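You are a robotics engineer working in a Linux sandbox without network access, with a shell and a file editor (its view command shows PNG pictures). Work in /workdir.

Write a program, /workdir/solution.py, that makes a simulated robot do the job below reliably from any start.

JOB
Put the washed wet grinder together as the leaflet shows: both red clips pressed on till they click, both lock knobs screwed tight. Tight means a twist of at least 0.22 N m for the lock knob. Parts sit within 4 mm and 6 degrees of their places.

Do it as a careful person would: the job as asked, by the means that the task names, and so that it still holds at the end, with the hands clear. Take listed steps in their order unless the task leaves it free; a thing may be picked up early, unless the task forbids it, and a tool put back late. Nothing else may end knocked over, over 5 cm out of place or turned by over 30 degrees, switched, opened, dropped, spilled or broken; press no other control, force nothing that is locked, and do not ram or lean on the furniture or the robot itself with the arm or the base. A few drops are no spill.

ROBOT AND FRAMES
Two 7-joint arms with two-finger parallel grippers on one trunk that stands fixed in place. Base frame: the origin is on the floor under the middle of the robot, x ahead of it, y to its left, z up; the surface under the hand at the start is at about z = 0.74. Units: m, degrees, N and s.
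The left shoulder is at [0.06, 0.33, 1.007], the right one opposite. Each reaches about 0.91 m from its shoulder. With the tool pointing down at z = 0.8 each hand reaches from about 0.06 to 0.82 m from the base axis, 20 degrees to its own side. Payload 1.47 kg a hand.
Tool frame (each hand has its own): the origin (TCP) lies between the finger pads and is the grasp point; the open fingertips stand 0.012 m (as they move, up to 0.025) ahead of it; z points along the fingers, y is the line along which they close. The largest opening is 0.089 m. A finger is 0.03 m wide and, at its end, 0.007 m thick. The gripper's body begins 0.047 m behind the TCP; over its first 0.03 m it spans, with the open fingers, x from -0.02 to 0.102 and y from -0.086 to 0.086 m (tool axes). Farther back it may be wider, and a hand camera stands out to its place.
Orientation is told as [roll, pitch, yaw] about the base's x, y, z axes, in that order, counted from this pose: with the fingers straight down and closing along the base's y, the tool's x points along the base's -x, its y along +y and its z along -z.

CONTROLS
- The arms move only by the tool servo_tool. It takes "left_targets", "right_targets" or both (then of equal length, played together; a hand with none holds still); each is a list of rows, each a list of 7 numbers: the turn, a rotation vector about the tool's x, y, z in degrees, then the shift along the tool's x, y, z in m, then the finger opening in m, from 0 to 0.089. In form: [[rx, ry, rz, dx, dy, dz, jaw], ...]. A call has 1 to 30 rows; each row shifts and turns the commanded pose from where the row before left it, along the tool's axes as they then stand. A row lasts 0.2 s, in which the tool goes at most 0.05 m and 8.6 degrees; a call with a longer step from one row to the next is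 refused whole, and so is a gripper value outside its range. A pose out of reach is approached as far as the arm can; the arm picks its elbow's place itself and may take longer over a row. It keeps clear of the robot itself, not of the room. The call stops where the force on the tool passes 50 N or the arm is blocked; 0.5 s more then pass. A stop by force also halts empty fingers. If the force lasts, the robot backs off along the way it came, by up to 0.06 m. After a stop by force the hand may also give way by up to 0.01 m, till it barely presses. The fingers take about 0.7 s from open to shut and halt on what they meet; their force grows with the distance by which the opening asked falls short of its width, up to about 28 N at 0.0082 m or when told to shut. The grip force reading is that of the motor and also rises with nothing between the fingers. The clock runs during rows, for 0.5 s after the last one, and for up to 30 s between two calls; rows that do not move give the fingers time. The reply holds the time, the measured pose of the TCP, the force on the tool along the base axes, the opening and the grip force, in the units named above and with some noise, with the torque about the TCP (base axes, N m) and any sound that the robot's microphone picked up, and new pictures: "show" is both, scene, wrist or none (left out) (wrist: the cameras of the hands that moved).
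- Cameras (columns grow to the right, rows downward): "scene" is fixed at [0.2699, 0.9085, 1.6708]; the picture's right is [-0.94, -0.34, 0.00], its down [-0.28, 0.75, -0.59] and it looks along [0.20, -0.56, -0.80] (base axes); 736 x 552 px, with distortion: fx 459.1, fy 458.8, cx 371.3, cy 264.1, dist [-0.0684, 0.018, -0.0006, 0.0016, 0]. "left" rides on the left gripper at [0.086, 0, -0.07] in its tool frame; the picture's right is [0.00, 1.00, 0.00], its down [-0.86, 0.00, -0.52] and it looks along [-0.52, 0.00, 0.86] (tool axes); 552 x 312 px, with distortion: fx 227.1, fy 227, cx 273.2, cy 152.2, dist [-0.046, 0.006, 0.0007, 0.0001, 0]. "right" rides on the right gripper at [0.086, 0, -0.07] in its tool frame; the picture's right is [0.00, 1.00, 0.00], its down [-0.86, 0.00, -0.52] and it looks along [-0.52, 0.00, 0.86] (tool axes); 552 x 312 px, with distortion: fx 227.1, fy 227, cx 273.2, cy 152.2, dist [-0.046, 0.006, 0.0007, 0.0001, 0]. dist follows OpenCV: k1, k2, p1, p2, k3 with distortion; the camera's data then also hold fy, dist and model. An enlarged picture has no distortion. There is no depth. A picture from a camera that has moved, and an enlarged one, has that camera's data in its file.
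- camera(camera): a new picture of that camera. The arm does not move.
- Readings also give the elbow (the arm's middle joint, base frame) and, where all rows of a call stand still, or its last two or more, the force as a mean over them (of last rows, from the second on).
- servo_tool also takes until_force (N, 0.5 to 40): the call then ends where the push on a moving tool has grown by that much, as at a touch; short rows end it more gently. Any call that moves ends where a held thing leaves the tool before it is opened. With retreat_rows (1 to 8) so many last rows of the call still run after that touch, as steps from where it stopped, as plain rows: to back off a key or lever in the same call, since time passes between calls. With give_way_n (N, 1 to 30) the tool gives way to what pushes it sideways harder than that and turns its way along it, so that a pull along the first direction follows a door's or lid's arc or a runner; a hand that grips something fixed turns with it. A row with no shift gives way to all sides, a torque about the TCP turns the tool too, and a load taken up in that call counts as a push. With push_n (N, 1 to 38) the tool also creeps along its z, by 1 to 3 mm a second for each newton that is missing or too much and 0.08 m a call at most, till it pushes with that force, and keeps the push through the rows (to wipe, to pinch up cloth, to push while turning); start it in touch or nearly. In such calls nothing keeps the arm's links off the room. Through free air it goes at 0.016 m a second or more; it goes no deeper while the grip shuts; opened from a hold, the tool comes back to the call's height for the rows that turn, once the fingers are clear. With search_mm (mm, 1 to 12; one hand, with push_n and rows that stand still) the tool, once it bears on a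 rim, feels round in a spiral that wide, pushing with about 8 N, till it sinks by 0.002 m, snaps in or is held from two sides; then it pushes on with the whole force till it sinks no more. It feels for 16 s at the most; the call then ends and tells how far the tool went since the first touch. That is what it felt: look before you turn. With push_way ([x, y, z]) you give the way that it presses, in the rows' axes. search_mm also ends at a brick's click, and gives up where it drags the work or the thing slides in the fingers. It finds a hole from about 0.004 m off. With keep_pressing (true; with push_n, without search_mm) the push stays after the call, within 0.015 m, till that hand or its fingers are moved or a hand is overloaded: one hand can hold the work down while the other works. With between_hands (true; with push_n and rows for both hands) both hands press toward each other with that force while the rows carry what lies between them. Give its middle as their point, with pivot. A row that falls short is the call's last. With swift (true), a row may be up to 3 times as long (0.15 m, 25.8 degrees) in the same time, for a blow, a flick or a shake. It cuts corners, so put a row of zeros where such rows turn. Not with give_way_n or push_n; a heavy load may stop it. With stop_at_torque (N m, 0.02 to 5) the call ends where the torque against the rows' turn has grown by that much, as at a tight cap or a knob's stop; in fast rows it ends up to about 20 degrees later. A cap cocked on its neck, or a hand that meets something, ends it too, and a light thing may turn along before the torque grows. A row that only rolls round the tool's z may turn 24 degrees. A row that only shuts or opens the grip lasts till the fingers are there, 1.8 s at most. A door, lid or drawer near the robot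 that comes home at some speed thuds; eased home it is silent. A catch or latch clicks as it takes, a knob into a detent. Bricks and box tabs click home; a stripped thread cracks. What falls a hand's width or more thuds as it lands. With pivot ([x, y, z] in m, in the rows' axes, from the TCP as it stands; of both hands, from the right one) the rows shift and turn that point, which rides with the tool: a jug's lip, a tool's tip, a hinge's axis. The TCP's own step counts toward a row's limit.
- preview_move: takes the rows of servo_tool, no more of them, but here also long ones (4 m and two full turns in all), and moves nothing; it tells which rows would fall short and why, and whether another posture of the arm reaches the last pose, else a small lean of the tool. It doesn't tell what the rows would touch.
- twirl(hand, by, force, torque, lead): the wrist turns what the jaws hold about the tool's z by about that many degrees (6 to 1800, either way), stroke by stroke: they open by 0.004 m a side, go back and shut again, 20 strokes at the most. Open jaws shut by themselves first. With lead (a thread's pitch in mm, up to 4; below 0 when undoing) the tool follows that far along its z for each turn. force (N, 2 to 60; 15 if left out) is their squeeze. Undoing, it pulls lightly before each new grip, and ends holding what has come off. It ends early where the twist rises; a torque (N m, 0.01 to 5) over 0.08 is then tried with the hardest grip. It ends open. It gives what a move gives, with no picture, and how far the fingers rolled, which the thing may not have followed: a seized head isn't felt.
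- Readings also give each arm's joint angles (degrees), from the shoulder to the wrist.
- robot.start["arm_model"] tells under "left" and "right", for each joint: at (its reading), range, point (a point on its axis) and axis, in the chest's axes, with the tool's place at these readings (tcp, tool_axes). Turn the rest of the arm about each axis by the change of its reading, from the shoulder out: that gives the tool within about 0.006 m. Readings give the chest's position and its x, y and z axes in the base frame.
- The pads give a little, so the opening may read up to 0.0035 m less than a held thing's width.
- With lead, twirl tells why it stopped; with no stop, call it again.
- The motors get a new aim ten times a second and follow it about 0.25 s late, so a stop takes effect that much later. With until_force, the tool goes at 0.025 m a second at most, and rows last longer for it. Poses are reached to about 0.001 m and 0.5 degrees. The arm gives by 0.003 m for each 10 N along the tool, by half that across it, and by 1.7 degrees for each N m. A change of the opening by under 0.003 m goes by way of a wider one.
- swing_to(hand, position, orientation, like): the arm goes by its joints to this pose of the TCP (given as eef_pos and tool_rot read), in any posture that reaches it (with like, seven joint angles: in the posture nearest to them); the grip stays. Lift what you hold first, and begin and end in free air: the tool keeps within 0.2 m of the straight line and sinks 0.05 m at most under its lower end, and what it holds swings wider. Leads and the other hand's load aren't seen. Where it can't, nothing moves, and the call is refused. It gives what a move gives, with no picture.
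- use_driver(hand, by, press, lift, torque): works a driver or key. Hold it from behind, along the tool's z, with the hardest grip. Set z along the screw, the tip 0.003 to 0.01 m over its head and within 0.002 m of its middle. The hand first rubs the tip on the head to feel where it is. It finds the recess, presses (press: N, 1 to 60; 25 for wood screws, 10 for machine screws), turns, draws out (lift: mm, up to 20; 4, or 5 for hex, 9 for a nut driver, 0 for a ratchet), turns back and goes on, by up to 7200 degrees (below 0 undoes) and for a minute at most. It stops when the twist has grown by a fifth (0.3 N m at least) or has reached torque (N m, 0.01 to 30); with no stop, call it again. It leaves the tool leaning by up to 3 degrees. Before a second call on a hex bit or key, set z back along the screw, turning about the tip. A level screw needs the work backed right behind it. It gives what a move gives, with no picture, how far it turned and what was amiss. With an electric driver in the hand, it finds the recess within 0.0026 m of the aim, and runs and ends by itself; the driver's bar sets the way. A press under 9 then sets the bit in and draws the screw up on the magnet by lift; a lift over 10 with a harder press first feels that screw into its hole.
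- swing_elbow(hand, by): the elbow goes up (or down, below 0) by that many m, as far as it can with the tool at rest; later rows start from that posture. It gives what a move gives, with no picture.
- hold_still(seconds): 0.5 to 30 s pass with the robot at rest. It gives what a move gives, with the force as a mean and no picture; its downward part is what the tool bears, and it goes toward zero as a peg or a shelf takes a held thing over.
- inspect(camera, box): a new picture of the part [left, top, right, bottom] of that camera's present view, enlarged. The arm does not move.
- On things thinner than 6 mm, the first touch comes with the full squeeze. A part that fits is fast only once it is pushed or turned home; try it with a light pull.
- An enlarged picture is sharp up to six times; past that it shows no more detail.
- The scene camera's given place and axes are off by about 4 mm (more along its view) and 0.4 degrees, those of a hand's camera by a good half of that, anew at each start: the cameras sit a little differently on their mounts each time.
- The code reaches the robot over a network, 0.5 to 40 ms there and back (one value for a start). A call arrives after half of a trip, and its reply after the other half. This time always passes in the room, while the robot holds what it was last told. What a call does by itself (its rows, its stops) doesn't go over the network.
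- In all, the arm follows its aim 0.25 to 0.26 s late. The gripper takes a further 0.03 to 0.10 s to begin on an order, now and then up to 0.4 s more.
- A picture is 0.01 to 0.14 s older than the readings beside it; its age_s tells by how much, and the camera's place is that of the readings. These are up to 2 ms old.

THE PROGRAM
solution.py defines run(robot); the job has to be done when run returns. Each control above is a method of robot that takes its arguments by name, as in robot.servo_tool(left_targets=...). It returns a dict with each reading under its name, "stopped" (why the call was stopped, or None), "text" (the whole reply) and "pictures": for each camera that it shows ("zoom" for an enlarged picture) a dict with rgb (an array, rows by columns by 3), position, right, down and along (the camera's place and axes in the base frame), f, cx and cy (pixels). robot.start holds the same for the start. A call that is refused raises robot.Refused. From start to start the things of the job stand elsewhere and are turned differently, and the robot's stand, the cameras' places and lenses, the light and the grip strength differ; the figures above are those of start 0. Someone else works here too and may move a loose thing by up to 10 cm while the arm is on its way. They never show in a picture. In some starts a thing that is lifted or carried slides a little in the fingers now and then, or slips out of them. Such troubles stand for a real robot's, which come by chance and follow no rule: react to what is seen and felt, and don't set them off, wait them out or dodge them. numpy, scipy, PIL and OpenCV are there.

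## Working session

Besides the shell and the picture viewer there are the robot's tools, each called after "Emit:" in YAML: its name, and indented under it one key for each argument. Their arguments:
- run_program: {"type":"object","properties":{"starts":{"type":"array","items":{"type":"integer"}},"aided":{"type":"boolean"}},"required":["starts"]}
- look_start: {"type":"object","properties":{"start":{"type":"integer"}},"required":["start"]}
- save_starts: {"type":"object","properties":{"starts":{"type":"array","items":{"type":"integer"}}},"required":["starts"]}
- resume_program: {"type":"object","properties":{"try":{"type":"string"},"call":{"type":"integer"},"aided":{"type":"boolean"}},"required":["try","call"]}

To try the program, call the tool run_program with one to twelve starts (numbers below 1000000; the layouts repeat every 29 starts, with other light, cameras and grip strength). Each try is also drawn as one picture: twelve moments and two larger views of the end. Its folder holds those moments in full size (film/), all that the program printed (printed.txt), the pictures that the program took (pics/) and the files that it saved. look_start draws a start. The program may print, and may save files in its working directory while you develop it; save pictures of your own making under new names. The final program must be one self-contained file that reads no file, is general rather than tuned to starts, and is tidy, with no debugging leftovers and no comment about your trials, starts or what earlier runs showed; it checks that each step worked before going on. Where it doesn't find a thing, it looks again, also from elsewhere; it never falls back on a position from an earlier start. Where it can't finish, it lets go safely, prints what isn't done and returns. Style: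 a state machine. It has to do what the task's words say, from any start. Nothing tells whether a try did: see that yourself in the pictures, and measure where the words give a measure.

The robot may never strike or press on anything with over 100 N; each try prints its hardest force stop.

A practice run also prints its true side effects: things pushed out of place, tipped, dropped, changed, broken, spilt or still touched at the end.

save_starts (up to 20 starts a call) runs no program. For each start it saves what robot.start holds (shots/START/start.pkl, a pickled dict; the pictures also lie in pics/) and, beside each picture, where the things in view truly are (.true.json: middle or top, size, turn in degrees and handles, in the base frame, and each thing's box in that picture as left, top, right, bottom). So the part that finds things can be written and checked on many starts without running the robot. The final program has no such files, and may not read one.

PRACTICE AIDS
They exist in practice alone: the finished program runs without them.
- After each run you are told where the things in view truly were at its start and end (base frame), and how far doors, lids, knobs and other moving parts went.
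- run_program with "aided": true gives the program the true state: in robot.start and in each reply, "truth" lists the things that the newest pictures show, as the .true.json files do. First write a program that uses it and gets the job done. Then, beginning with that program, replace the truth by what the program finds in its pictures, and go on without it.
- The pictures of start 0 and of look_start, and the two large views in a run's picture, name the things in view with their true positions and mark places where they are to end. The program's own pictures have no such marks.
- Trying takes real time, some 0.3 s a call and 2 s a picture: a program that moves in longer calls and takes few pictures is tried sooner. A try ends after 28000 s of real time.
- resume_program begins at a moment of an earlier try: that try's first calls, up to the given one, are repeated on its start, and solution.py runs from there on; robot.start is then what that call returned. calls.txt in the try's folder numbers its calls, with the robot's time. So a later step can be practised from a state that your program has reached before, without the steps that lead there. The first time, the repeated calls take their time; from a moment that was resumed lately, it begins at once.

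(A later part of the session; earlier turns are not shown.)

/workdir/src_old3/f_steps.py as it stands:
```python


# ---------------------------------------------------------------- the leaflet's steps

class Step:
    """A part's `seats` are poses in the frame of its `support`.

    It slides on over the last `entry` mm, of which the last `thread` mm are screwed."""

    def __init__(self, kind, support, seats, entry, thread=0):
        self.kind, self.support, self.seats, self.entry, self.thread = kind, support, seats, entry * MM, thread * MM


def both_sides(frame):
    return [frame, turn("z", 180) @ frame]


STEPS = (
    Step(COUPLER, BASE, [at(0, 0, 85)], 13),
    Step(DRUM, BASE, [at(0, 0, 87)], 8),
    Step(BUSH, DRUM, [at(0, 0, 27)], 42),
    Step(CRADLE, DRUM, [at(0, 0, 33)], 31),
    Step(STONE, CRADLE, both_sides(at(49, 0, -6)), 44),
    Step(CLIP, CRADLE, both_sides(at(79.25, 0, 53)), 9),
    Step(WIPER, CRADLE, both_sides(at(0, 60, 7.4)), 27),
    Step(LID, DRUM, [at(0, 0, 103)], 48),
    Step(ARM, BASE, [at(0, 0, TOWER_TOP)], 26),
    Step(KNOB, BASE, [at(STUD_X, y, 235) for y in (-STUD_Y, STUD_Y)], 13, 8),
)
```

```bash
cd /workdir; cat src/d_arm.py
```

```text
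# ---------------------------------------------------------------- the arms

WIDE = 0.089
CAMERA = pose((0.0856, 0, -0.07), np.array([[0, 1, 0], [-0.8558, 0, -0.5173], [-0.5173, 0, 0.8558]]).T)
SHORT = "the arm fell short"


class Setback(Exception):
    """Something didn't go as it should."""


class Hand:
    """One arm: its readings, its kinematics and its moves."""

    def __init__(self, rig, side):
        self.rig, self.side = rig, side
        start = rig.robot.start
        model = start["arm_model"][side]
        chest = pose(start["chest position"], np.array(start["chest axes"]).T)
        self.home = np.radians(model["at"])
        self.limits = np.radians(model["range"])
        self.pivots = apply(chest, model["point"])
        self.axes = unit(np.array(model["axis"]) @ chest[:3, :3].T)
        self.crosses = np.array([np.cross(np.eye(3), axis) for axis in self.axes])
        self.rest = chest @ pose(model["tcp"], Rotation.from_matrix(np.array(model["tool_axes"]).T).as_matrix())
        self.shoulder = self.pivots[1]
        self.mount = np.eye(4)
        self.jaw = WIDE
        self.bias = np.zeros(3)
        self.load = None
        self.calibrated = False
        self.park = tool_pose((0.33, 0.55, TABLE + 0.36) if side == "left" else (0.33, -0.38, TABLE + 0.4), 180)
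        self.command = np.eye(4)
        self.lens = self.as_view(start["pictures"][side])
        self.command = self.tool

    # readings

    def reading(self, name):
        return self.rig.reply[f"{self.side}_{name}"]

    @property
    def tool(self):
        roll, pitch, yaw = self.reading("tool_rot")
        return tool_pose(self.reading("eef_pos") + self.bias, yaw, pitch, roll)

    @property
    def joints(self):
        return np.radians(self.reading("joint angles"))

    @property
    def width(self):
        return self.reading("grip_width")

    @property
    def force(self):
        return np.array(self.reading("contact_force"))

    def is_at(self, goal):
        return distance(self.tool, goal) < 0.006 and angle_between(self.tool, goal) < 2.5

    # kinematics

    def chain(self, joints):
        """The joints' pivots and axes, and the tool's pose."""
        change = (joints - self.home)[:, None, None]
        turns = np.eye(3) + np.sin(change) * self.crosses + (1 - np.cos(change)) * self.crosses @ self.crosses
        axes, offset = np.eye(3), np.zeros(3)
        pivots, directions = np.zeros((7, 3)), np.zeros((7, 3))
        for i in range(7):
            pivots[i], directions[i] = axes @ self.pivots[i] + offset, axes @ self.axes[i]
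            axes = axes @ turns[i]
            offset = pivots[i] - axes @ self.pivots[i]
        return pivots, directions, pose(offset, axes) @ self.rest

    def solve(self, goal, joints, level_elbow=False):
        """The joint angles for a tool pose that are nearest to those given, or None."""
        joints = joints.copy()
        for count in range(30):
            pivots, axes, tool = self.chain(joints)
            error = np.r_[goal[:3, 3] - tool[:3, 3], 0.25 * cv2.Rodrigues(goal[:3, :3] @ tool[:3, :3].T)[0][:, 0]]
            jacobian = np.c_[cross(axes, tool[:3, 3] - pivots), 0.25 * axes].T
            back = jacobian.T @ np.linalg.inv(jacobian @ jacobian.T + 1e-4 * np.eye(6))
            untwist = -joints[2] * np.eye(7)[2] * (level_elbow and count < 15)
            swivel = untwist - back @ (jacobian @ untwist)
            if np.linalg.norm(error) < 1e-3 and np.abs(swivel).max() < 0.02:
                free = (joints[:6] > self.limits[:6, 0] + 0.1) & (joints[:6] < self.limits[:6, 1] - 0.1)
                return joints if free.all() and np.linalg.norm(pivots[5] - self.shoulder) < 0.645 else None
            step = back @ error + swivel
            joints += step * min(1.0, 0.5 / np.abs(step).max())
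        return None

    def posture(self, goal):
        """Joint angles for a tool pose with the elbow up, or None."""
        x, y, z = goal[:3, 3] - 0.247 * goal[:3, 2] - self.shoulder
        if math.hypot(x, y, z) > 0.73:
            return None
        joints = np.array([math.atan2(y, x) * self.axes[0, 2], 0.3, 0.0, 1.2, 0.0, 0.9, 0.0])
        _, axes, tool = self.chain(joints)
        joints[6] = math.atan2(cross(tool[:3, 0], goal[:3, 0]) @ axes[6], tool[:3, 0] @ goal[:3, 0])
        joints = self.solve(goal, joints, level_elbow=True)
        if joints is None:
            return None
        joints[6] = wrap(joints[6], 2 * np.pi)
        return joints if abs(joints[6]) < math.radians(160) else None

    def plain_postures(self):
        """Pairs of a pose, high up with the tool pointing down, and its joint angles; the nearest come first."""
        x, y, _ = self.tool[:3, 3] - self.shoulder
        ahead = shift(*self.shoulder[:2]) @ turn("z", math.degrees(math.atan2(y, x)))
        goals = [ahead @ tool_pose((radius, 0, TABLE + 0.38), spin) for radius in (0.46, 0.34) for spin in (90, 180, 270)]
        pairs = [(goal, joints) for goal in goals + [self.park] if (joints := self.posture(goal)) is not None]
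        return sorted(pairs, key=lambda pair: np.linalg.norm(pair[1] - self.joints))

    def above(self, frame, height):
        """The pose lifted by that much; where the arm is too short for it, the tool leans outward."""
        x, y, _ = frame[:3, 3] - self.shoulder
        for angle in np.radians(range(0, 25, 4)):
            lifted = pose(frame[:3, 3] + height * UP, rotation(angle * unit(np.array([y, -x, 0]))) @ frame[:3, :3])
            joints = self.posture(lifted)
            if joints is not None and np.linalg.norm(self.chain(joints)[0][5] - self.shoulder) < 0.635:
                return lifted
        return raised(frame, height)

    def levelled(self, joints):
        """The same tool pose with the elbow up; None if the elbow is about there already."""
        pivots, _, tool = self.chain(joints)
        level = self.solve(tool, joints, level_elbow=True)
        if level is None:
            level = self.posture(tool)
        return level if level is not None and np.linalg.norm(self.chain(level)[0][3] - pivots[3]) > 0.05 else None

    def links(self, joints):
        """Points along the middle of the arm, from the elbow to the gripper."""
        pivots, axes, tool = self.chain(joints)
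        knee = apply(tool, [0, 0, -0.247])
        lines = [(pivots[2], pivots[3], 2), (pivots[3], pivots[5], 10), (pivots[5], knee, 3),
                 (knee, apply(tool, [0, 0, -0.19]), 3)]
        lines += [(pivots[i] - 0.03 * axes[i], pivots[i] + 0.03 * axes[i], 2) for i in (3, 5)]
        return np.concatenate([np.linspace(a, b, count) for a, b, count in lines])

    def outline(self, joints):
        """Like links, with the gripper and its camera."""
        gripper = [[0, 0, -0.12], [0, 0.035, -0.05], [0, -0.035, -0.05], [0, 0, -0.02], [0.055, 0, -0.09]]
        return np.r_[self.links(joints), apply(self.chain(joints)[2], gripper)]

    def sweep(self, goal, goal_joints, bulge=0.0):
        """Poses from the present one to the goal, round the shoulder, the wrist turning the way its range allows."""
        ends = []
        for frame, joints in ((self.tool, self.joints), (goal, goal_joints)):
            x, y, z = frame[:3, 3] - self.shoulder
            yaw, pitch, roll = Rotation.from_matrix(frame[:3, :3] @ TOOL_DOWN).as_euler("ZYX", degrees=True)
            pivots = self.chain(joints)[0]
            forearm = pivots[5] - pivots[3]
            spin = math.degrees(math.atan2(forearm[1], forearm[0]) + joints[6] * self.axes[6, 2]) + 180
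            ends.append(np.array([math.hypot(x, y), math.atan2(y, x), z, spin + wrap(yaw - spin), pitch, roll]))
        first, change = ends[0], ends[1] - ends[0]
        length = math.hypot(change[0], (first[0] + change[0] / 2) * change[1], change[2], 2 * bulge)
        poses = []
        for share in np.linspace(0, 1, 2 + int(max(length / 0.02, np.abs(change[3:]).sum() / 10))):
            radius, bearing, z, *angles = first + share * change
            radius += bulge * math.sin(math.pi * share)
            poses.append(tool_pose(self.shoulder + [radius * math.cos(bearing), radius * math.sin(bearing), z], *angles))
        return poses

    # moves

    def servo(self, rows, **options):
        """Play rows. The joints land a little beside the commanded pose, so that pose is tracked by a running mean."""
        rows = [[float(value) for value in row] for row in rows]
        reply = self.rig.call("servo_tool", **{f"{self.side}_targets": rows}, **options)
        for row in rows:
            self.command = self.command @ pose(row[3:6], rotation(np.radians(row[:3])))
        if reply["stopped"] or distance(self.command, self.tool) > 3 * MM or angle_between(self.command, self.tool) > 1:
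            self.command = self.tool
        elif np.any(np.array(rows)[:, :6]):
            self.command = between(self.command, self.tool, 0.3)
        return reply

    def use(self, control, **arguments):
        reply = self.rig.call(control, hand=self.side, **arguments)
        self.command = self.tool
        return reply

    def rows_along(self, poses, pace, spin=8.0):
        """Rows through the poses from the present one; `pace` is the longest step, eased at both ends."""
        poses = [self.command] + list(poses)
        costs = [max(distance(a, b) / pace, angle_between(a, b) / spin, 1e-6) for a, b in zip(poses, poses[1:])]
        marks = np.r_[0, np.cumsum(costs)]
        steps = np.ones(max(1, math.ceil(marks[-1])))
        if pace > 0.012 and len(steps) > 1:
            steps = np.r_[0.5, np.ones(max(0, math.ceil(marks[-1] - 1.25))), 0.55, 0.2]
        rows, last = [], poses[0]
        for mark in np.cumsum(steps) / steps.sum() * marks[-1]:
            i = min(int(np.searchsorted(marks, mark)), len(poses) - 1)
            here = between(poses[i - 1], poses[i], (mark - marks[i - 1]) / costs[i - 1])
            step, last = inverse(last) @ here, here
            rows.append([*np.degrees(rotation_vector(step)), *step[:3, 3], self.jaw])
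        return rows

    def follow(self, poses, pace=0.045, spin=8.0, **options):
        """Go through the poses; tells why the move ended early, or None."""
        rows = self.rows_along(poses, pace, spin)
        for first in range(0, len(rows), 30):
            reply = self.servo(rows[first:first + 30], **options)
            if reply["stopped"] or "out of reach" in reply["text"]:
                return reply["stopped"] or SHORT
        return None

    def go(self, poses, pace=0.045, spin=8.0, **options):
        stopped = self.follow(poses, pace, spin, **options)
        if stopped:
            raise Setback(stopped)

    def feel(self, poses, pace, force):
        """Go through the poses till something is touched; tells whether it was."""
        stopped = self.follow(poses, pace, until_force=force)
        if stopped and "force" not in stopped:
            raise Setback(stopped)
        return bool(stopped)

    def press_down(self, force, rows, **options):
        way = [float(value) for value in -self.tool[2, :3]]
        self.servo([[0] * 6 + [self.jaw]] * rows, push_n=force, push_way=way, **options)
        self.command = self.tool

    def wait(self, rows=1):
        self.servo([[0] * 6 + [self.jaw]] * rows)

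    def raise_elbow(self):
        if self.levelled(self.joints) is not None:
            self.use("swing_elbow", by=0.15)

    def swing(self, goal, joints):
        """Go by the joints to a plain posture."""
        self.use("swing_to", position=(goal[:3, 3] - self.bias).tolist(), like=np.degrees(joints).tolist(),
                 orientation=[0.0, 0.0, wrap(heading(goal) + 180)])

    def set_jaw(self, opening):
        self.jaw = float(np.clip(opening, 0, WIDE))
        return self.servo([[0] * 6 + [self.jaw]])

    # the camera

    def aim(self, point, range_, spin, outward):
        """The tool pose from which the camera looks straight at the point; the tool leans `outward` of the shoulder."""
        x, y, _ = point - self.shoulder
        frame = turn("z", math.degrees(math.atan2(y, x))) @ turn("y", -outward) @ tool_pose((0, 0, 0), spin)
        return shift(*(point - apply(frame @ CAMERA, [0, 0, range_]))) @ frame

    def as_view(self, picture):
        view = View(picture, self.mount)
        view.tool = view.stated @ inverse(CAMERA)
        change = view.tool[:3, 3] - self.tool[:3, 3]
        self.bias, self.command = self.bias + change, shift(*change) @ self.command
        view.screens = [(finger_shape(self.width, 1.2), view.tool)]
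        return view

    def picture(self):
        return self.as_view(self.rig.call("camera", camera=self.side)["pictures"][self.side])

    def close_up(self, points):
        """An enlarged picture of the points, or None if they are out of view."""
        lens = self.lens
        local = apply(inverse(self.tool @ CAMERA @ self.mount), points)
        pixels = np.stack(lens.pixels(*local[local[:, 2] > 0.02].T), -1)
        if not len(pixels):
            return None
        size = np.array([lens.width, lens.height])
        low, high = np.clip(pixels.min(0), 0, size), np.clip(pixels.max(0), 0, size)
        if (high - low).min() < 3:
            return None
        half = size / 2 * np.clip(((high - low) / size).max(), 1 / 6, 1)
        centre = np.clip((low + high) / 2, half, size - half)
        box = [int(value) for value in np.round(np.r_[centre - half, centre + half])]
        return self.as_view(self.rig.call("inspect", camera=self.side, box=box)["pictures"]["zoom"])


class Rig:
    """The robot, with its latest readings."""

    def __init__(self, robot):
        self.robot, self.reply, self.sounds = robot, robot.start, []
        self.hands = self.left, self.right = Hand(self, "left"), Hand(self, "right")

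    def other(self, hand):
        return self.right if hand is self.left else self.left

    def call(self, control, **arguments):
        try:
            reply = getattr(self.robot, control)(**arguments)
        except self.robot.Refused as refusal:
            raise Setback(f"{control} was refused: {refusal}") from refusal
        self.reply = {**self.reply, **reply}
        self.sounds += [line for line in reply["text"].splitlines() if line.startswith("heard")]
        return reply
```

```bash
cd /workdir; sed -n 1,260p src/e_bench.py
```

```text
# ---------------------------------------------------------------- room to move

LINK_RADIUS = 0.06
MOST_SLACK = 0.007
SIDE_ROOM = 0.51


def tangled(joints):
    """Whether the upper arm is wound or the wrist is bent backward or turned over."""
    _, _, upper_arm, _, forearm, wrist, _ = np.degrees(joints)
    return abs(upper_arm) > 75 or abs(forearm) > 110 or wrist < -25


class Bench:
    """What stands on the worktop, and the ways round it."""

    def __init__(self, rig):
        self.rig = rig
        self.things = [Thing(PEDESTAL, shift(*hand.shoulder[:2], TABLE)) for hand in rig.hands]
        self.places = np.zeros((0, 2))

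    @property
    def extent(self):
        """The corners of the part of the worktop that things have been seen on."""
        return self.places.min(0), self.places.max(0)

    def note_places(self):
        middles = [thing.middle[:2] for thing in self.things if thing.kind is not PEDESTAL]
        self.places = np.r_[self.places, np.reshape(middles, (-1, 2))]

    def all(self, kind):
        return [thing for thing in self.things if thing.kind is kind]

    def one(self, kind):
        return self.all(kind)[0]

    def loose(self, *kinds):
        return [thing for thing in self.things if thing.kind in (kinds or HANDLES) and not thing.support]

    def missing(self):
        """The kinds of which too few have been seen clearly."""
        return [kind for kind in LARGE + SMALL if sum(thing.score > CLEAR for thing in self.all(kind)) < kind.count]

    def correct(self, thing, frame):
        """Take a new pose for a thing, and for all that is fitted on it."""
        change = frame @ inverse(thing.frame)
        for rider in self.things:
            if rider.support is thing:
                self.correct(rider, change @ rider.frame)
        thing.frame = frame

    def screens(self, *skip):
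        return [(thing.kind.bulk, thing.frame) for thing in self.things if thing not in skip]

    def gap(self, points, skip=(), cap=0.04):
        """The least distance from the points to any thing, or to the side of the work space."""
        low, high = points.min(0), points.max(0)
        side = min(-SIDE_ROOM, self.rig.right.reading("eef_pos")[1] - 0.12, self.places[:, 1].min(initial=0) - 0.17)
        gaps = [cap, low[1] - side]
        for thing in self.things:
            middle, size = thing.middle, np.linalg.norm(thing.kind.high - thing.kind.middle) + cap
            if thing not in skip and (low < middle + size).all() and (high > middle - size).all():
                gaps.append(thing.gap(points, cap))
        return min(gaps)

    def arms_apart(self, hand, joints, other_joints):
        lines = hand.outline(joints)[:, None] - self.rig.other(hand).outline(other_joints)
        return np.linalg.norm(lines, axis=2).min() - 2 * LINK_RADIUS

    def arm_room(self, hand, joints, other_joints):
        """How much room the arm's links have to spare, from the things and from the other arm."""
        links = hand.links(joints)
        return min((self.arms_apart(hand, joints, other_joints) - 0.025) / 4, (links[:, 0].min() + 0.2) / 4,
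                   self.gap(links, self.all(PEDESTAL) + [hand.load], 0.1) - LINK_RADIUS)

    def body(self, hand):
        """Points on the hand and on what it holds, in the tool's frame."""
        parts = list(hand_points(round(hand.width / MM)))
        if hand.load:
            parts.append(apply(hand.load.in_hand, hand.load.kind.bulk.point))
        return np.concatenate(parts)

    def floor(self, hand):
        """The height at which the hand is above any loose part, wherever that may have been put."""
        return max([TABLE] + [thing.top for thing in self.loose() if thing is not hand.load]) + 0.015

    def arch(self, hand, poses, margin):
        """The poses, lifted like a taut string over the floor and over what stands in the way."""
        body, floor, heights = self.body(hand), self.floor(hand), []
        for frame in poses:
            points = apply(frame, body)
            least = max(0.0, floor - points[:, 2].min())
            lift = next((lift for lift in np.arange(least, 0.45, 0.012)
                         if self.gap(points + lift * UP, [hand.load]) >= margin), None)
            if lift is None:
                return None
            heights.append(frame[2, 3] + lift)
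        lifted = [height > frame[2, 3] for height, frame in zip(heights, poses)]
        heights = [max([heights[i]] + [heights[k] for k in (i - 1, i + 1) if 0 <= k < len(poses) and lifted[k]])
                   for i in range(len(poses))]
        for i, k in itertools.combinations(range(len(poses)), 2):
            heights[i:k + 1] = np.maximum(heights[i:k + 1], np.linspace(heights[i], heights[k], k + 1 - i))
        descent = apply(poses[-1], body) + np.arange(0, heights[-1] - poses[-1][2, 3], 0.015)[:, None, None] * UP
        if any(self.gap(points, [hand.load]) < 4 * MM for points in descent):
            return None
        return [raised(frame, height - frame[2, 3]) for height, frame in zip(heights, poses)] + [poses[-1]]

    def legs(self, hand, poses, slack):
        """The poses, cut where the elbow has to be swung up again; None if the arm can't follow them."""
        joints, other_joints, legs = hand.joints, self.rig.other(hand).joints, [[]]
        least = min(-slack, self.arm_room(hand, joints, other_joints) - MM)
        for count, frame in enumerate(poses):
            joints = hand.solve(frame, joints)
            if joints is None or (np.abs(joints[4::2]) > np.maximum(np.radians([120, 171]), np.abs(hand.joints[4::2]))).any():
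                return None
            if count > 1 and self.arm_room(hand, joints, other_joints) < least:
                return None
            legs[-1].append(frame)
            level = hand.levelled(joints) if count % 3 == 2 and count < len(poses) - 3 else None
            if level is not None:
                joints = level
                legs.append([])
        return legs

    def route(self, hand, goal):
        """A clear way for the hand to the goal, in legs, or None."""
        goal_joints = hand.posture(goal)
        for (margin, slack), bulge in itertools.product(((0.03, 0.0), (0.014, 0.003), (0.009, MOST_SLACK)),
                                                        (0.0, -0.08, 0.07, -0.16)):
            poses = self.arch(hand, hand.sweep(goal, goal_joints, bulge), margin)
            legs = poses and self.legs(hand, poses, slack)
            if legs:
                return legs
        return None

    def take_route(self, hand, goal):
        hand.raise_elbow()
        for poses in self.route(hand, goal) or ():
            stopped = hand.follow(poses, 0.035 if hand.load else 0.048, 7.0 if hand.load else 8.4)
            if stopped is SHORT:
                return
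            if stopped:
                raise Setback(stopped)
            hand.raise_elbow()

    def unwind(self, hand):
        """Rise, then swing by the joints to a plain posture; tells whether that was needed and could be done clear."""
        body, floor, other_joints = self.body(hand), self.floor(hand), self.rig.other(hand).joints

        def room(joints):
            points = apply(hand.chain(joints)[2], body)
            return np.array([self.gap(points, [hand.load]) - 0.025, points[:, 2].min() - floor,
                             self.arm_room(hand, joints, other_joints)])

        postures, climb = hand.plain_postures(), max(0.0, TABLE + 0.34 - hand.tool[2, 3])
        if np.abs(postures[0][1] - hand.joints).max() < 0.2 or (hand.load and hand.load.kind is DRUM):
            return False
        least = np.minimum(room(hand.joints), 0) - MM
        for rise, (goal, last) in itertools.product(dict.fromkeys((climb, climb / 2, 0.0)), postures):
            first = hand.solve(raised(hand.tool, rise), hand.joints) if rise else hand.joints
            if first is not None and all((room(joints) > least).all() for joints in
                                         np.r_[np.linspace(hand.joints, first, 5), np.linspace(first, last, 24)]):
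                hand.follow([raised(hand.tool, rise)], 0.03)
                hand.swing(goal, last)
                return True
        return False

    def has_room(self, hand, goal):
        joints = hand.posture(goal)
        return (joints is not None and self.arm_room(hand, joints, self.rig.other(hand).joints) > -MOST_SLACK
                and self.gap(apply(goal, self.body(hand)), [hand.load]) > 4 * MM)

    def travel(self, hand, goal):
        """Take the hand to the goal, if need be by way of a plain posture; tells whether it got there."""
        if not hand.is_at(goal) and self.has_room(hand, goal):
            if tangled(hand.joints):
                self.unwind(hand)
            self.take_route(hand, goal)
            if not hand.is_at(goal) and self.unwind(hand):
                self.take_route(hand, goal)
        return hand.is_at(goal)

    def make_way(self, hand):
        """Park the hand that isn't about to work; where it has no way, the other one is parked first."""
        other = self.rig.other(hand)
        if not self.travel(other, other.park) and self.travel(hand, hand.park):
            self.travel(other, other.park)


# ---------------------------------------------------------------- grips

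class Grip:
    """The tool's pose in a part's frame; the fingers shut across `width` and reach `depth` down beside the part."""

    def __init__(self, frame, width, depth, cost):
        self.frame, self.width, self.depth, self.cost = frame, width, depth, cost


class Handle:
    """Where an upright part is gripped (mm, its own frame): the fingers shut across `width` at `centres`.

    They reach down to `lowest`; `yaws` are the ways the tool may face, `rolls` its turns round a stone's axle."""

    def __init__(self, width, centres, lowest, yaws, rolls=(0,)):
        self.width, self.centres, self.lowest = width * MM, np.array(centres) * MM, lowest * MM
        self.yaws, self.rolls = yaws, rolls

    def poses(self, pitch):
        for centre, yaw, roll in itertools.product(self.centres, self.yaws, self.rolls):
            frame = tool_pose((0, 0, 0), yaw, pitch)
            corners = apply(frame, [[x, 0, tip_reach(self.width)] for x in (-0.015, 0.015)]) + centre
            depth = (corners[:, 2].min() - self.lowest) / -frame[2, 2]
            yield shift(*centre) @ turn("x", roll) @ frame @ shift(z=depth)


ANY_WAY = range(0, 360, 15)
HANDLES = {  # the first one serves for fitting the part, the others only for moving it
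    COUPLER: [Handle(56, [(0, 0, 8)], 2.5, ANY_WAY)],
    DRUM: [Handle(6, [(-100.5, 0, 100)], 74, (90, 270))],
    BUSH: [Handle(22, [(0, 0, 7)], 2.5, ANY_WAY)],
    CRADLE: [Handle(20, [(0, 0, 85)], 68, ANY_WAY)],
    STONE: [Handle(56, [(0, 0, 28)], 21.5, (0, 180)), Handle(56, [(0, 0, 28)], 21.5, (0, 180), (-24, -12, 12, 24)),
            Handle(46, [(0, 0, 28)], 34, (90, 270))],
    CLIP: [Handle(27, [(-3, 0, 10), (3, 0, 10)], 4.5, (0, 180)), Handle(17, [(0, 0, 10)], 3, (90, 270))],
    WIPER: [Handle(17.6, [(0, -3, 33)], 20, (90, 270))],
    LID: [Handle(39, [(0, 0, 18)], 12, ANY_WAY)],
    ARM: [Handle(40, [(105, 0, 7), (80, 0, 7)], 2.5, (0, 180))],
    KNOB: [Handle(32, [(0, 0, 14)], 6, ANY_WAY)],
}
PITCHES = ((0,), (12, -12), (24, -24), (34, -34), (44, -44))


@functools.lru_cache(maxsize=None)
def upright_grips(kind, handles=None, tiers=None):
    """The grips by the first so many handles, at the first so many tiers of pitch."""
    return [Grip(frame, handle.width, kind.high[2] - handle.lowest, 0.8 * tier + 0.5 * rank)
            for rank, handle in enumerate(HANDLES[kind][:handles]) for tier, group in enumerate(PITCHES[:tiers])
            for pitch in group for frame in handle.poses(pitch)]


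def pinch(kind, before, after, yaw, pitch, cost):
    """A grip on a part resting at `before` that lets it be set down as at `after`, and the pose to let go at; or None.

    A wiper may be caught askew, since that only turns it about its own length."""
    before, after = turn("z", yaw) @ before, turn("z", yaw) @ after
    points, axes = apply(before, kind.look.point), tool_pose((0, 0, 0), 0, pitch)[:3, :3]
    across, askew = points[:, 1], 4 * MM if kind is WIPER else 0.05 * MM
    tips = apply(before, kind.middle) * [1, 0, 0] + [[x, 0, z] for x in np.arange(-0.024, 0.025, 1.5 * MM)
                                                     for z in np.arange(0, 0.04, MM)]
    corners = tips[:, None] + np.outer([-0.015, 0.015], axes[:, 0])
    drop = np.maximum(0, 2.4 * MM - apply(after @ inverse(before), corners)[..., 2].min(1))
    aside, _, behind = np.moveaxis((tips[:, None] - points) @ axes, 2, 0)
    caught = (np.abs(aside) < 0.016) & (behind > -MM)
    low, high = np.where(caught, across, 1).min(1), np.where(caught, across, -1).max(1)
    bite = np.minimum(*((behind * (np.abs(aside) < 0.013) * (np.abs(across - edge[:, None]) < askew)).max(1)
                        for edge in (low, high)))
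    off_centre = np.abs((apply(before, kind.middle) - tips) @ axes[:, 0])
    sound = (bite > 5 * MM) & (drop < 0.01) & (corners[..., 2].min(1) > 2.4 * MM) & (high - low > 0.011)
```

```bash
cd /workdir; sed -n 260,520p src/e_bench.py; cat src/f_steps.py
```

```text
    sound = (bite > 5 * MM) & (drop < 0.01) & (corners[..., 2].min(1) > 2.4 * MM) & (high - low > 0.011)
    best = np.argmax(sound - np.abs(bite - 0.018) - 0.2 * off_centre - 2 * drop)
    if not sound[best]:
        return None
    width, tip = high[best] - low[best], tips[best] + [0, (low[best] + high[best]) / 2, 0]
    frame = inverse(before) @ pose(tip, axes) @ shift(z=-tip_reach(width))
    return Grip(frame, width, points[:, 2].max() - corners[best, :, 2].min(), cost), raised(after, drop[best])


def swinging_pinches(kind, tilt, rolls):
    """Pinches that swing a fallen part up by as much as a quarter turn.

    The tool leans one way at first and the other way at last, less far to the side of its camera."""
    swing = min(tilt, 90)
    return list(filter(None, (pinch(kind, kind.resting(tilt, roll), kind.resting(tilt - swing, roll), yaw, share * swing, cost)
                              for roll in rolls for yaw, share, cost in ((0, 0.58, 0.0), (180, -0.42, 2.0)))))


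def level_grips(kind, rest):
    """Grips for moving a fallen part as it lies."""
    found = (pinch(kind, rest, rest, yaw, pitch, 0.8 * tier + 0.5 * (yaw % 180 > 0))
             for tier, group in enumerate(PITCHES) for pitch in group for yaw in range(0, 360, 90))
    return [grip for grip, _ in filter(None, found)]


# ---------------------------------------------------------------- planning

IMPOSSIBLE = math.inf
RELEASE = 0.008
HOVER = 0.022
HANGING = 58.0
FALLEN = 30.0
DEAR = 8.0


def alike(kind, frame):
    """The poses in which a part looks the same."""
    return [frame @ turn("z", angle) for angle in range(0, 360, kind.period or 15)]


class Move:
    """One part taken by one hand from where it lies to a target pose."""

    def __init__(self, cost, hand, thing, grip, opening, target):
        self.cost, self.hand, self.thing, self.grip = cost, hand, thing, grip
        self.opening, self.origin, self.target = opening, thing.frame, target


def cheapest(moves):
    return min(filter(None, moves), key=lambda move: move.cost, default=None)


class Planner:
    """Chooses hands, grips and places."""

    def __init__(self, bench):
        self.bench, self.rig = bench, bench.rig
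        self.parked = {hand: hand.posture(hand.park) for hand in self.rig.hands}
        self.movers = dict.fromkeys(self.rig.hands, 2.5)
        self.failed = []

    def arm_cost(self, hand, tool, rise):
        """The cost of the arm's posture with the tool at this pose, and straight above it."""
        cost, parked = 0.0, self.parked[self.rig.other(hand)]
        for frame in (tool, raised(tool, rise)):
            joints = hand.posture(frame)
            if joints is None or self.bench.arm_room(hand, joints, parked) < 0:
                return IMPOSSIBLE
            degrees = np.abs(np.degrees(joints))
            cost = max(cost, (max(0, degrees[6] - 120) / 30) ** 2 + (max(0, degrees[3] - 158) / 12) ** 2
                       + (max(0, 62 - degrees[3]) / 14) ** 2 + (max(0, degrees[4] - 50) / 30) ** 2
                       + (max(0, 10 - math.degrees(joints[5])) / 25) ** 2
                       + (max(0, 0.07 - self.bench.arms_apart(hand, joints, parked)) / 0.02) ** 2)
        return cost

    def hand_cost(self, tool, openings, thing, frame):
        """The cost of how near the hand comes to things, with `thing` standing at `frame`, and of a poor view."""
        tips, rest = (apply(tool, np.concatenate(points))
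                      for points in zip(*(hand_points(round(opening / MM)) for opening in openings)))
        tips, rest = (np.r_[points, points + 0.018 * UP] for points in (tips, rest))
        tip_gap = self.bench.gap(tips, [thing], 0.012)
        rest_gap = min(self.bench.gap(rest, [thing], 0.02), Thing(thing.kind, frame).gap(apply(tool, PALM), 0.02),
                       rest[:, 2].min() - TABLE)
        if tip_gap < 1.2 * MM or rest_gap < 3.5 * MM or tips[:, 2].min() < TABLE + 1.5 * MM:
            return IMPOSSIBLE
        slant = 180 - lean(tool @ CAMERA)
        return (max(0, 0.01 - tip_gap) / 0.005) ** 2 + (max(0, 0.016 - rest_gap) / 0.007) ** 2 + max(0, slant - 35) / 15

    def history_cost(self, hand, tool):
        """A hand that has failed costs more, and most with a grip like the one that it failed with."""
        return sum(1 + 2 * (angle_between(tool, tried) < 40) for other, tried in self.failed if other is hand)

    def pick_cost(self, hand, thing, grip):
        """The cost of taking the thing with this grip, and the best opening."""
        tool, width = thing.frame @ grip.frame, grip.width
        cost = self.arm_cost(hand, tool, 0.07) + self.history_cost(hand, tool)
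        if cost == IMPOSSIBLE:
            return cost, None
        return min((cost + extra + self.hand_cost(tool, (width, width + spare), thing, thing.frame), width + spare)
                   for spare, extra in ((0.018, 0.0), (0.009, 0.6)))

    def put_cost(self, hand, thing, grip, target, rise):
        tool, openings = target @ grip.frame, (grip.width, grip.width + RELEASE)
        cost = self.arm_cost(hand, tool, rise)
        return cost if cost == IMPOSSIBLE else cost + self.hand_cost(tool, openings, thing, target)

    def best_move(self, hands, thing, grips, targets, rise):
        """The best way to take the thing to any of the target poses, or None; `hands` maps each to its cost."""
        def outlay(way):
            return hands[way[0]] + way[1].cost

        best, least, puts = None, IMPOSSIBLE, {}
        for start, ways in itertools.groupby(sorted(itertools.product(hands, grips), key=outlay), outlay):
            picks = [(*self.pick_cost(hand, thing, grip), hand, grip) for hand, grip in ways if start < least]
            for (cost, opening, hand, grip), target in itertools.product(sorted(picks, key=lambda pick: pick[0]), targets):
                if start + cost < least:
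                    key = (hand, grip.width, *np.round(target @ grip.frame, 3).flat)
                    if key not in puts:
                        puts[key] = self.put_cost(hand, thing, grip, target, rise)
                    total = start + cost + puts[key] + angle_between(thing.frame, target) / 600
                    if total < least:
                        best, least = Move(total, hand, thing, grip, opening, target), total
        return best

    def fitting(self, fitters, thing, seat, targets, tiers=4):
        """The best move that takes the thing straight to a seat, or None."""
        if thing.kind is DRUM:
            return self.rolling_move(fitters, thing, targets)
        grips = upright_grips(thing.kind, 1, 1 if seat.thread else tiers)
        return self.best_move(fitters, thing, grips, targets, seat.entry + 0.014)

    def free_spots(self, thing):
        """Places among the parts with room round them, those in easy reach of both hands first."""
        low, high = self.bench.extent
        spots = [np.array([x, y, TABLE]) for x in np.arange(low[0] + 0.02, high[0], 0.025)
                 for y in np.arange(low[1], high[1], 0.025)]
        ring = np.c_[circle(thing.kind.radius, count=12), np.full(12, 0.005)]
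        ring = np.r_[ring, ring * [0.5, 0.5, 1], [[0, 0, 0.005]]]
        ranked = []
        for spot in spots:
            room = self.bench.gap(spot + ring, [thing], 0.07)
            strain = sum((np.linalg.norm((spot - hand.shoulder)[:2]) - 0.48) ** 2 for hand in self.rig.hands)
            if room > 0.02 and spot[0] - thing.kind.radius > low[0] - 0.02:
                ranked.append((30 * strain + 20 * (0.07 - room), spot))
        kept = []
        for _, spot in sorted(ranked, key=lambda item: item[0]):
            if all(np.linalg.norm(spot - other) > 0.05 for other in kept):
                kept.append(spot)
        return kept[:8]

    def relay(self, thing, rest, move_on, move_to):
        """A move (from `move_to`) that rests the thing at a free spot where `move_on` finds its next move, or None."""
        kind, origin, best = thing.kind, thing.frame, None
        angles = range(0, 360 if lean(rest) > FALLEN else kind.period or 1, 45)
        for spot in self.free_spots(thing):
            for staged in turned(kind, spot, angles, rest):
                thing.frame = staged
                onward = move_on()
                thing.frame = origin
                move = onward and (best is None or onward.cost < best.cost) and move_to(staged)
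                if move:
                    move.cost += onward.cost
                    best = cheapest([best, move])
            if best:
                return best
        return None

    def staging(self, fitters, thing, seat, targets):
        """A move to a free spot from which an upright thing can be taken on to a seat, or None."""
        def move_to(staged):
            if thing.kind is DRUM:
                return self.rolling_move(self.movers, thing, alike(DRUM, staged))
            return self.best_move(self.movers, thing, upright_grips(thing.kind), alike(thing.kind, staged), 0.04)

        return self.relay(thing, np.eye(4), lambda: self.fitting(fitters, thing, seat, targets, 2), move_to)

    def righting(self, thing):
        """A move that stands a fallen thing up, or lays an overturned one on its side; else one that turns it to suit."""
        kind, tilt = thing.kind, lean(thing.frame)
        roll = math.degrees(math.atan2(thing.frame[2, 1], -thing.frame[2, 0]))
        pinches = swinging_pinches(kind, tilt, range(0, 360, 90) if tilt > 170 else [roll])
        spots = self.free_spots(thing)

        def swing():
            moves = (cheapest(self.best_move(self.movers, thing, [grip], turned(kind, spot, range(0, 360, 30), after), 0.04)
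                              for grip, after in pinches) for spot in spots)
            return next(filter(None, moves), None)

        direct = swing()
        if direct and direct.cost < DEAR + 4:
            return direct
        rest = kind.resting(tilt, roll)
        grips = level_grips(kind, rest)
        return cheapest([direct, self.relay(thing, rest, swing,
                                            lambda staged: self.best_move(self.movers, thing, grips, [staged], 0.04))])

    def clearing(self, thing):
        """A move that takes the loose part nearest to the thing away to a free spot, or None."""
        points = apply(thing.frame, thing.kind.bulk.point)
        gaps = {other: other.gap(points, 0.05) for other in self.bench.loose()
                if other is not thing and other.kind is not DRUM and lean(other.frame) < FALLEN}
        for other in sorted((other for other in gaps if gaps[other] < 0.05), key=gaps.get):
            spots = [spot for spot in self.free_spots(other) if np.linalg.norm(spot - thing.middle) > other.kind.radius + 0.1]
            targets = [frame for spot in spots[:3] for frame in turned(other.kind, spot, range(0, 360, 60))]
            move = self.best_move(self.movers, other, upright_grips(other.kind), targets, 0.04)
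            if move:
                return move
        return None

    def rolling_cost(self, hand, drum, frame, grip):
        """The cost of rolling the drum over its edge between standing at `frame` and hanging from the hand."""
        edge = apply(frame, [0.104, 0, -0.02])
        if edge[2] < TABLE:
            borne = edge[0] > self.bench.extent[0][0] - 0.02
        else:
            base = self.bench.one(BASE)
            borne = BASE.bulk.holds(apply(inverse(base.frame), [edge]), -0.011)[0]
        cost = self.hand_cost(frame @ grip.frame, (0.004, 0.024), drum, frame) if borne else IMPOSSIBLE
        for angle in np.linspace(0, HANGING, 4):
            if cost < IMPOSSIBLE:
                points = apply(tipped(frame, angle), DRUM.bulk.point)
                points = points[(points[:, 2] > frame[2, 3] + 0.025) | (edge[2] < TABLE)]
                gap = self.bench.gap(points, [drum, self.bench.one(COUPLER)], 0.025)
                cost += IMPOSSIBLE if angle and gap < 0.004 else ((0.025 - gap) / 0.02) ** 2
                cost += self.arm_cost(hand, tipped(frame, angle) @ grip.frame, 0.1) / 4
        return cost

    def rolling_move(self, hands, drum, targets):
        """The drum is too heavy to be held level by friction, so it is rolled up, carried hanging and rolled down."""
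        moves = []
        for hand, grip in itertools.product(hands, upright_grips(DRUM, 1, 1)):
            ups = [(self.rolling_cost(hand, drum, frame, grip) + self.history_cost(hand, frame @ grip.frame), frame)
                   for frame in alike(DRUM, drum.frame)]
            downs = [(self.rolling_cost(hand, drum, on_foot(target), grip), target) for target in targets]
            for (up, origin), (down, target) in itertools.product(ups, downs):
                if up + down < IMPOSSIBLE:
                    cost = hands[hand] + up + down + angle_between(origin, target) / 200
                    moves.append(Move(cost, hand, drum, grip, 0.024, target))
                    moves[-1].origin = origin
        return cheapest(moves)


def on_foot(target):
    """Where the drum would stand on its foot; on the coupler it sits a little higher."""
    return raised(target, -3 * MM) if target[2, 3] > TABLE + 0.04 else target


# ---------------------------------------------------------------- the leaflet's steps

class Seat:
    """The place of one part, as a pose in the frame of its `support`.

    The part slides on over the last `entry` mm, of which the last `thread` mm are screwed."""

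    def __init__(self, kind, support, frame, entry, thread=0):
        self.kind, self.support, self.frame, self.entry, self.thread = kind, support, frame, entry * MM, thread * MM


def on_both_sides(kind, frame, entry):
    return [Seat(kind, CRADLE, turn("z", angle) @ frame, entry) for angle in (0, 180)]


SEATS = (
    Seat(COUPLER, BASE, at(0, 0, 85), 13),
    Seat(DRUM, BASE, at(0, 0, 87), 8),
    Seat(BUSH, DRUM, at(0, 0, 27), 42),
    Seat(CRADLE, DRUM, at(0, 0, 33), 31),
    *on_both_sides(STONE, at(49, 0, -6), 44),
    *on_both_sides(CLIP, at(79.25, 0, 53), 9),
    *on_both_sides(WIPER, at(0, 60, 7.4), 27),
    Seat(LID, DRUM, at(0, 0, 103), 48),
    Seat(ARM, BASE, at(0, 0, TOWER_TOP), 26),
    Seat(KNOB, BASE, at(STUD_X, -STUD_Y, 235), 13, 8),
    Seat(KNOB, BASE, at(STUD_X, STUD_Y, 235), 13, 8),
)
```

```bash
cd /workdir; cat src/g_eyes.py
```

```text
# ---------------------------------------------------------------- finding and measuring

CUBE = np.array(list(itertools.product((-1, 1), repeat=3)))
SUPPORT_SPREAD = {BASE: spread(0.6, 0.6, 0.2, 0.03, 0.03, 0.15), DRUM: spread(1.5, 1.5, 0.3, 0.1, 0.1, 0),
                  CRADLE: spread(1, 1, 0.3, 0.25, 0.25, 8)}
SLIDES = ((0, 0), (5, 0), (-5, 0), (10, 0), (2, 10), (2, -10), (15, 0), (10, 10), (10, -10), (20, 0), (25, 0))


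def nearest_alike(kind, frame, like):
    """Of the poses in which the part looks as at `frame`, the one turned most nearly as `like`."""
    twist = heading(inverse(frame) @ like)
    return frame @ turn("z", twist - wrap(twist, kind.period) if kind.period else twist)


def overlap(thing, other):
    """Whether two things would take up the same room."""
    def core(one):
        return apply(one.frame, one.kind.middle + 0.7 * (one.kind.bulk.point - one.kind.middle))
    return min(thing.gap(core(other), 0.01), other.gap(core(thing), 0.01)) < 0


class Eyes:
    """Finds things and measures them with the cameras."""

    def __init__(self, bench):
        self.bench, self.rig = bench, bench.rig
        self.scene = View(self.rig.robot.start["pictures"]["scene"], np.eye(4))
        self.overviews = []
        self.all_upright = True

    def zoom(self, hand, points, margin):
        return hand.close_up((np.asarray(points)[:, None] + margin * CUBE).reshape(-1, 3))

    def zoom_on(self, hand, kind, frame, margin):
        view = self.zoom(hand, apply(frame, kind.box), margin)
        if view is None:
            raise Setback(f"the {kind.name} is out of view")
        return view

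    def look_from(self, hand, point, range_, spin, slant=0):
        """Aim the camera at the point, as near the slant as the arm allows; tells whether the hand got there."""
        goals = [hand.aim(point, range_, spin, outward) for outward in (0, 15, 31, 45)]
        for goal in sorted(goals, key=lambda goal: abs(180 - lean(goal @ CAMERA) - slant)):
            if self.bench.gap(apply(goal, self.bench.body(hand))) > 0.025 and self.bench.travel(hand, goal):
                hand.wait()
                return True
        return False

    def look_out(self, point, range_, spins):
        """Bring a camera over the point; gives its hand, or None."""
        for hand in self.rig.hands[::1 if point[1] > -0.05 else -1]:
            self.bench.make_way(hand)
            if any(self.look_from(hand, point, range_, spin) for spin in spins):
                hand.set_jaw(max(hand.jaw, WIDE * (self.bench.gap(apply(hand.tool, hand_points(89)[1])) > 0.02)))
                return hand
        return None

    # finding

    def find_leaflet(self):
        """The leaflet is the tallest thing, so it is placed roughly from the scene camera before the arms move."""
        for guess in sightings(self.scene, LEAFLET, np.array([0.7, 0.15, TABLE]), 0.4, [])[:1]:
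            self.bench.things.append(Thing(LEAFLET, guess.frame))

    def refine_leaflet(self, view):
        """No one picture of a hand's camera shows all of the leaflet, so it is fitted to all of them together."""
        self.overviews.append(view)
        for leaflet in self.bench.all(LEAFLET):
            guesses = sightings(view, LEAFLET, np.r_[leaflet.middle[:2], TABLE], 0.2, [])
            frames = [fit(LEAFLET.look, guess.frame, self.overviews, spread(8, 8, 0, 0, 0, 2), 0.012)
                      for guess in [leaflet] + guesses]
            leaflet.frame = max(frames, key=lambda frame: evidence(LEAFLET, frame, self.overviews + [self.scene], [], 4 * MM))

    def rests(self, kind):
        return UPRIGHT if self.all_upright else kind.rests

    def scan(self, hand, view):
        """Take in what the hand's camera shows; each likely thing is tried in an enlarged picture."""
        along = view.frame[:3, 2]
        centre = view.eye + along * (TABLE - view.eye[2]) / along[2]
        for kind in LARGE + SMALL:
            if sum(thing.score > SURE for thing in self.bench.all(kind)) == kind.count:
                continue
            screens = self.bench.screens(*[thing for thing in self.bench.things if thing.score <= SURE and (
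                thing.kind in SMALL or thing.kind is kind)])
            for guess in sightings(view, kind, centre, 0.42, screens, self.rests(kind))[:kind.count + 1]:
                if guess.score > 0.25:
                    self.confirm(hand, guess, screens)

    def confirm(self, hand, guess, screens):
        kind = guess.kind
        if any(other.score > SURE for other in self.rivals(Thing(kind, guess.frame))):
            return
        best = self.sight_closely(hand, kind, guess.frame, screens, [raised(rest, TABLE) for rest in self.rests(kind)])
        if best and best.score > SEEN:
            thing = Thing(kind, best.frame, best.score)
            thing.sighting, thing.upset, rivals = best, len(self.rests(kind)) > 1, self.rivals(thing)
            if all(rival.score < thing.score for rival in rivals):
                self.bench.things = [other for other in self.bench.things if other not in rivals] + [thing]

    def rivals(self, thing):
        """The known things that can't be right if this one is."""
        rivals = [other for other in self.bench.things if other.kind is not LEAFLET and overlap(thing, other)]
        twins = sorted((other for other in self.bench.all(thing.kind) if other not in rivals), key=lambda twin: -twin.score)
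        return rivals + twins[thing.kind.count - 1:]

    def sight_closely(self, hand, kind, frame, screens, rests):
        """The pose of a thing expected at `frame`, from an enlarged picture; another must show clearly better."""
        view = self.zoom(hand, apply(frame, kind.box), 0.012)
        if view is None:
            return None
        first = Sighting(view, kind, frame, 3 * MM, screens)
        others = [Sighting(view, kind, reversed_about(frame, [0, 0, 0]), 3 * MM, screens)] if kind is WIPER else []
        if first.score < 0.55 and kind is not BASE:
            place = apply(frame, kind.middle) * [1, 1, 0]
            others += sight_near(view, kind, place, 0.02 if kind is WIPER else 0.012, screens, rests)
        return best_first([first] + [other for other in others if other.score > first.score + 0.04])[0]

    def relocate(self, hand, thing):
        """Measure a loose thing anew; tells whether it is still about where it was."""
        if thing.middle[2] > TABLE + 0.085:
            frame = self.measure_fitted(hand, thing)
            thing.frame = thing.frame if frame is None else frame
            return frame is not None
        best = self.sight_closely(hand, thing.kind, thing.frame, self.bench.screens(thing), [thing.frame])
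        if best is None or best.score <= SEEN:
            return False
        thing.frame, thing.score, thing.sighting = nearest_alike(thing.kind, best.frame, thing.frame), best.score, best
        return True

    def view_round(self, thing):
        """Enlarged pictures of a thing, taken at a slant from several sides."""
        views, place = [], thing.middle
        hand = self.look_out(place, 0.3, (180, 90, 270))
        for spin in range(30, 360, 60) if hand else ():
            if any(self.look_from(hand, place, range_, spin, 31) for range_ in (0.2, 0.28)):
                views.append(self.zoom(hand, [place], thing.kind.radius + 0.012))
        return [view for view in views if view]

    def tell_rest(self, thing, views):
        """Find which way up a thing lies, taking it as upright in doubt; tells whether the views show it at all."""
        kind, screens, place = thing.kind, self.bench.screens(thing), np.r_[thing.middle[:2], TABLE]
        frames = [sighting.frame for view, rest in itertools.product(views[::1 + len(views) // 5], kind.rests)
                  for sighting in sight_near(view, kind, place, 0.016, screens, [rest])[:1]]
        frames = [fit(kind.look, frame, views, spread(3, 3, 0, 0, 0, 8), 3 * MM, screens, pose(apply(frame, kind.middle)))
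                  for frame in [thing.frame] + frames + [reversed_about(frame, kind.middle) for frame in frames]]
        thing.frame = max(frames, key=lambda frame: evidence(kind, frame, views, screens) * (1 + 0.03 * (lean(frame) < FALLEN)))
        score = agreement(kind, thing.frame, views, screens)
        thing.score = max(thing.score, score)
        return score > SEEN

    def recheck(self, hand, view):
        """Forget the loose things in plain view that are no longer where they were."""
        for thing in self.bench.loose():
            plain = Match(view, thing.kind.look, thing.frame, self.bench.screens(thing)).share > 0.9
            if plain and not self.relocate(hand, thing):
                self.bench.things.remove(thing)

    # measuring

    def calibrate(self, hand):
        """Measure the base from several sides, and with it how the camera sits on the hand."""
        base = self.bench.one(BASE)
        known = self.rig.other(hand).calibrated
        drive, studs = apply(base.frame, [[0, 0, 0.09], [STUD_X * MM, 0, 0.235]])
        ring = apply(base.frame, np.c_[circle(108), np.full(48, 84)] * MM)
        pair = apply(base.frame, [[STUD_X * MM, y * MM, 0.235] for y in (-STUD_Y, STUD_Y)])
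        self.bench.make_way(hand)
        views = []
        for point, range_, spin in ((drive, 0.22, 270), (studs, 0.18, 270), (studs, 0.18, 180), (drive, 0.28, 180),
                                    (drive, 0.22, 90), (studs, 0.18, 90), (studs, 0.2, 30), (drive, 0.27, 30)):
            if self.look_from(hand, point, range_, spin):
                views += ([self.zoom(hand, [drive], 0.012), self.zoom(hand, ring, 0)] if point is drive
                          else [self.zoom(hand, pair, 0.022)])
        views = [view for view in views if view]
        if len(views) < (3 if known else 6):
            return
        screens = self.bench.screens(base)
        unsure = spread(0.6, 0.6, 0.2, 0.03, 0.03, 0.15) if known else spread(6, 6, 0.5, 0.01, 0.01, 2)
        frame = fit_coarsely(BASE.look, base.frame, views, unsure)
        for reach in (3 * MM, 1.5 * MM):
            frame = fit(BASE.look, frame, views, unsure, reach, screens, mount_unsure=spread(3, 3, 3, 0.4, 0.4, 0.4))
        hand.calibrated = agreement(BASE, frame, views, screens) > SURE
        if not hand.calibrated:
            hand.mount[:] = np.eye(4)
        elif not known:
            base.frame, base.score = frame, 1.0

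    def refit(self):
        """Place the things anew along their lines of sight, now that the cameras are known better."""
        for thing in self.bench.loose():
            if thing.sighting:
                eye, middle = thing.sighting.view.eye, thing.middle
                ray = apply(thing.sighting.view.frame, thing.sighting.line) - eye
                thing.frame = shift(*(eye + ray * (middle[2] - eye[2]) / ray[2] - middle)) @ thing.frame

    def measure_grip(self, hand, thing):
        """Where the thing is in the shut hand while it still stands."""
        hand.wait()
        view = self.zoom_on(hand, thing.kind, thing.frame, 0.006)
        thing.frame = fit(thing.kind.look, thing.frame, [view], spread(3, 3, 0.1, 0.1, 0.1, 5), 2.5 * MM,
                          self.bench.screens(thing), pose(thing.middle))
        thing.in_hand = inverse(view.tool) @ thing.frame

    def measure_slide(self, hand):
        """Allow for any slide of the held thing, which goes down along the pads and round their middle."""
        thing, shape = hand.load, hand.load.kind.look
        hand.wait()
        view = self.zoom_on(hand, thing.kind, hand.tool @ thing.in_hand, 0.012)
        held, screens = view.tool @ thing.in_hand, self.bench.screens(thing)
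        across = view.tool[:3, 1]
        upward = unit(UP - across * across[2])
        pads = pose(apply(view.tool, [0, 0, 0.01]), np.c_[cross(across, upward), across, upward])
        rated = [(Match(view, shape, held, screens).quality() + 0.03, held)]
        for drop, tilt in SLIDES:
            start = pads @ shift(z=-drop * MM) @ turn("y", tilt) @ inverse(pads) @ held
            frame = fit(shape, start, [view], spread(0.7, 0.3, 4, 0.5, 5, 2), 3 * MM, screens, pads)
            match, (x, _, z) = Match(view, shape, frame, screens), apply(inverse(view.tool) @ frame, thing.kind.bulk.point).T
            pinched = ((np.abs(x) < 0.015) & (z < tip_reach(hand.width) - MM)).any()
            if pinched and len(match.index) > 15 and match.quality() > SEEN:
                rated.append((match.quality() - 0.02 * bool(drop), frame))
            if max(quality for quality, _ in rated) > 0.55:
                break
        thing.frame = max(rated, key=lambda item: item[0])[1]
        thing.in_hand = inverse(view.tool) @ thing.frame

    def view_support(self, hand, support, seat):
        """Pictures of what the held part is to sit on: of all of it, and of the seat."""
        hand.wait()
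        views = [self.zoom(hand, apply(support.frame, support.kind.box), 0), self.zoom(hand, [seat[:3, 3]], 0.035)]
        views = [view for view in views if view]
        for view in views:
            view.screens.append((hand.load.kind.bulk, view.tool @ hand.load.in_hand))
        return views

    def measure_support(self, hand, support, views):
        """The support's pose as this hand's camera sees it."""
        screens = self.bench.screens(support, hand.load)
        frame = fit(support.kind.look, support.frame, views, SUPPORT_SPREAD[support.kind], 3 * MM, screens)
        if agreement(support.kind, frame, views, screens) < 0.2:
            return support.frame
        if support.support:
            self.bench.correct(support, frame)
        return frame

    def measure_fitted(self, hand, thing):
        """The pose of a part that has just been let go, or None if it doesn't show there."""
        hand.wait()
        kind, screens = thing.kind, self.bench.screens(thing)
        view = self.zoom_on(hand, kind, thing.frame, 0.024 if kind is WIPER else 0.008)
        starts = [thing.frame] + ([reversed_about(thing.frame, [0, 0, 0])] if kind is WIPER else [])
        frames = [fit(kind.look, start, [view], spread(1.5, 1.5, 1.5, 1.5, 1.5, 5), 2.5 * MM, screens,
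                      pose(apply(start, kind.middle))) for start in starts]
        frame = max(frames, key=lambda frame: evidence(kind, frame, [view], screens))
        return frame if agreement(kind, frame, [view], screens) > SEEN else None
```

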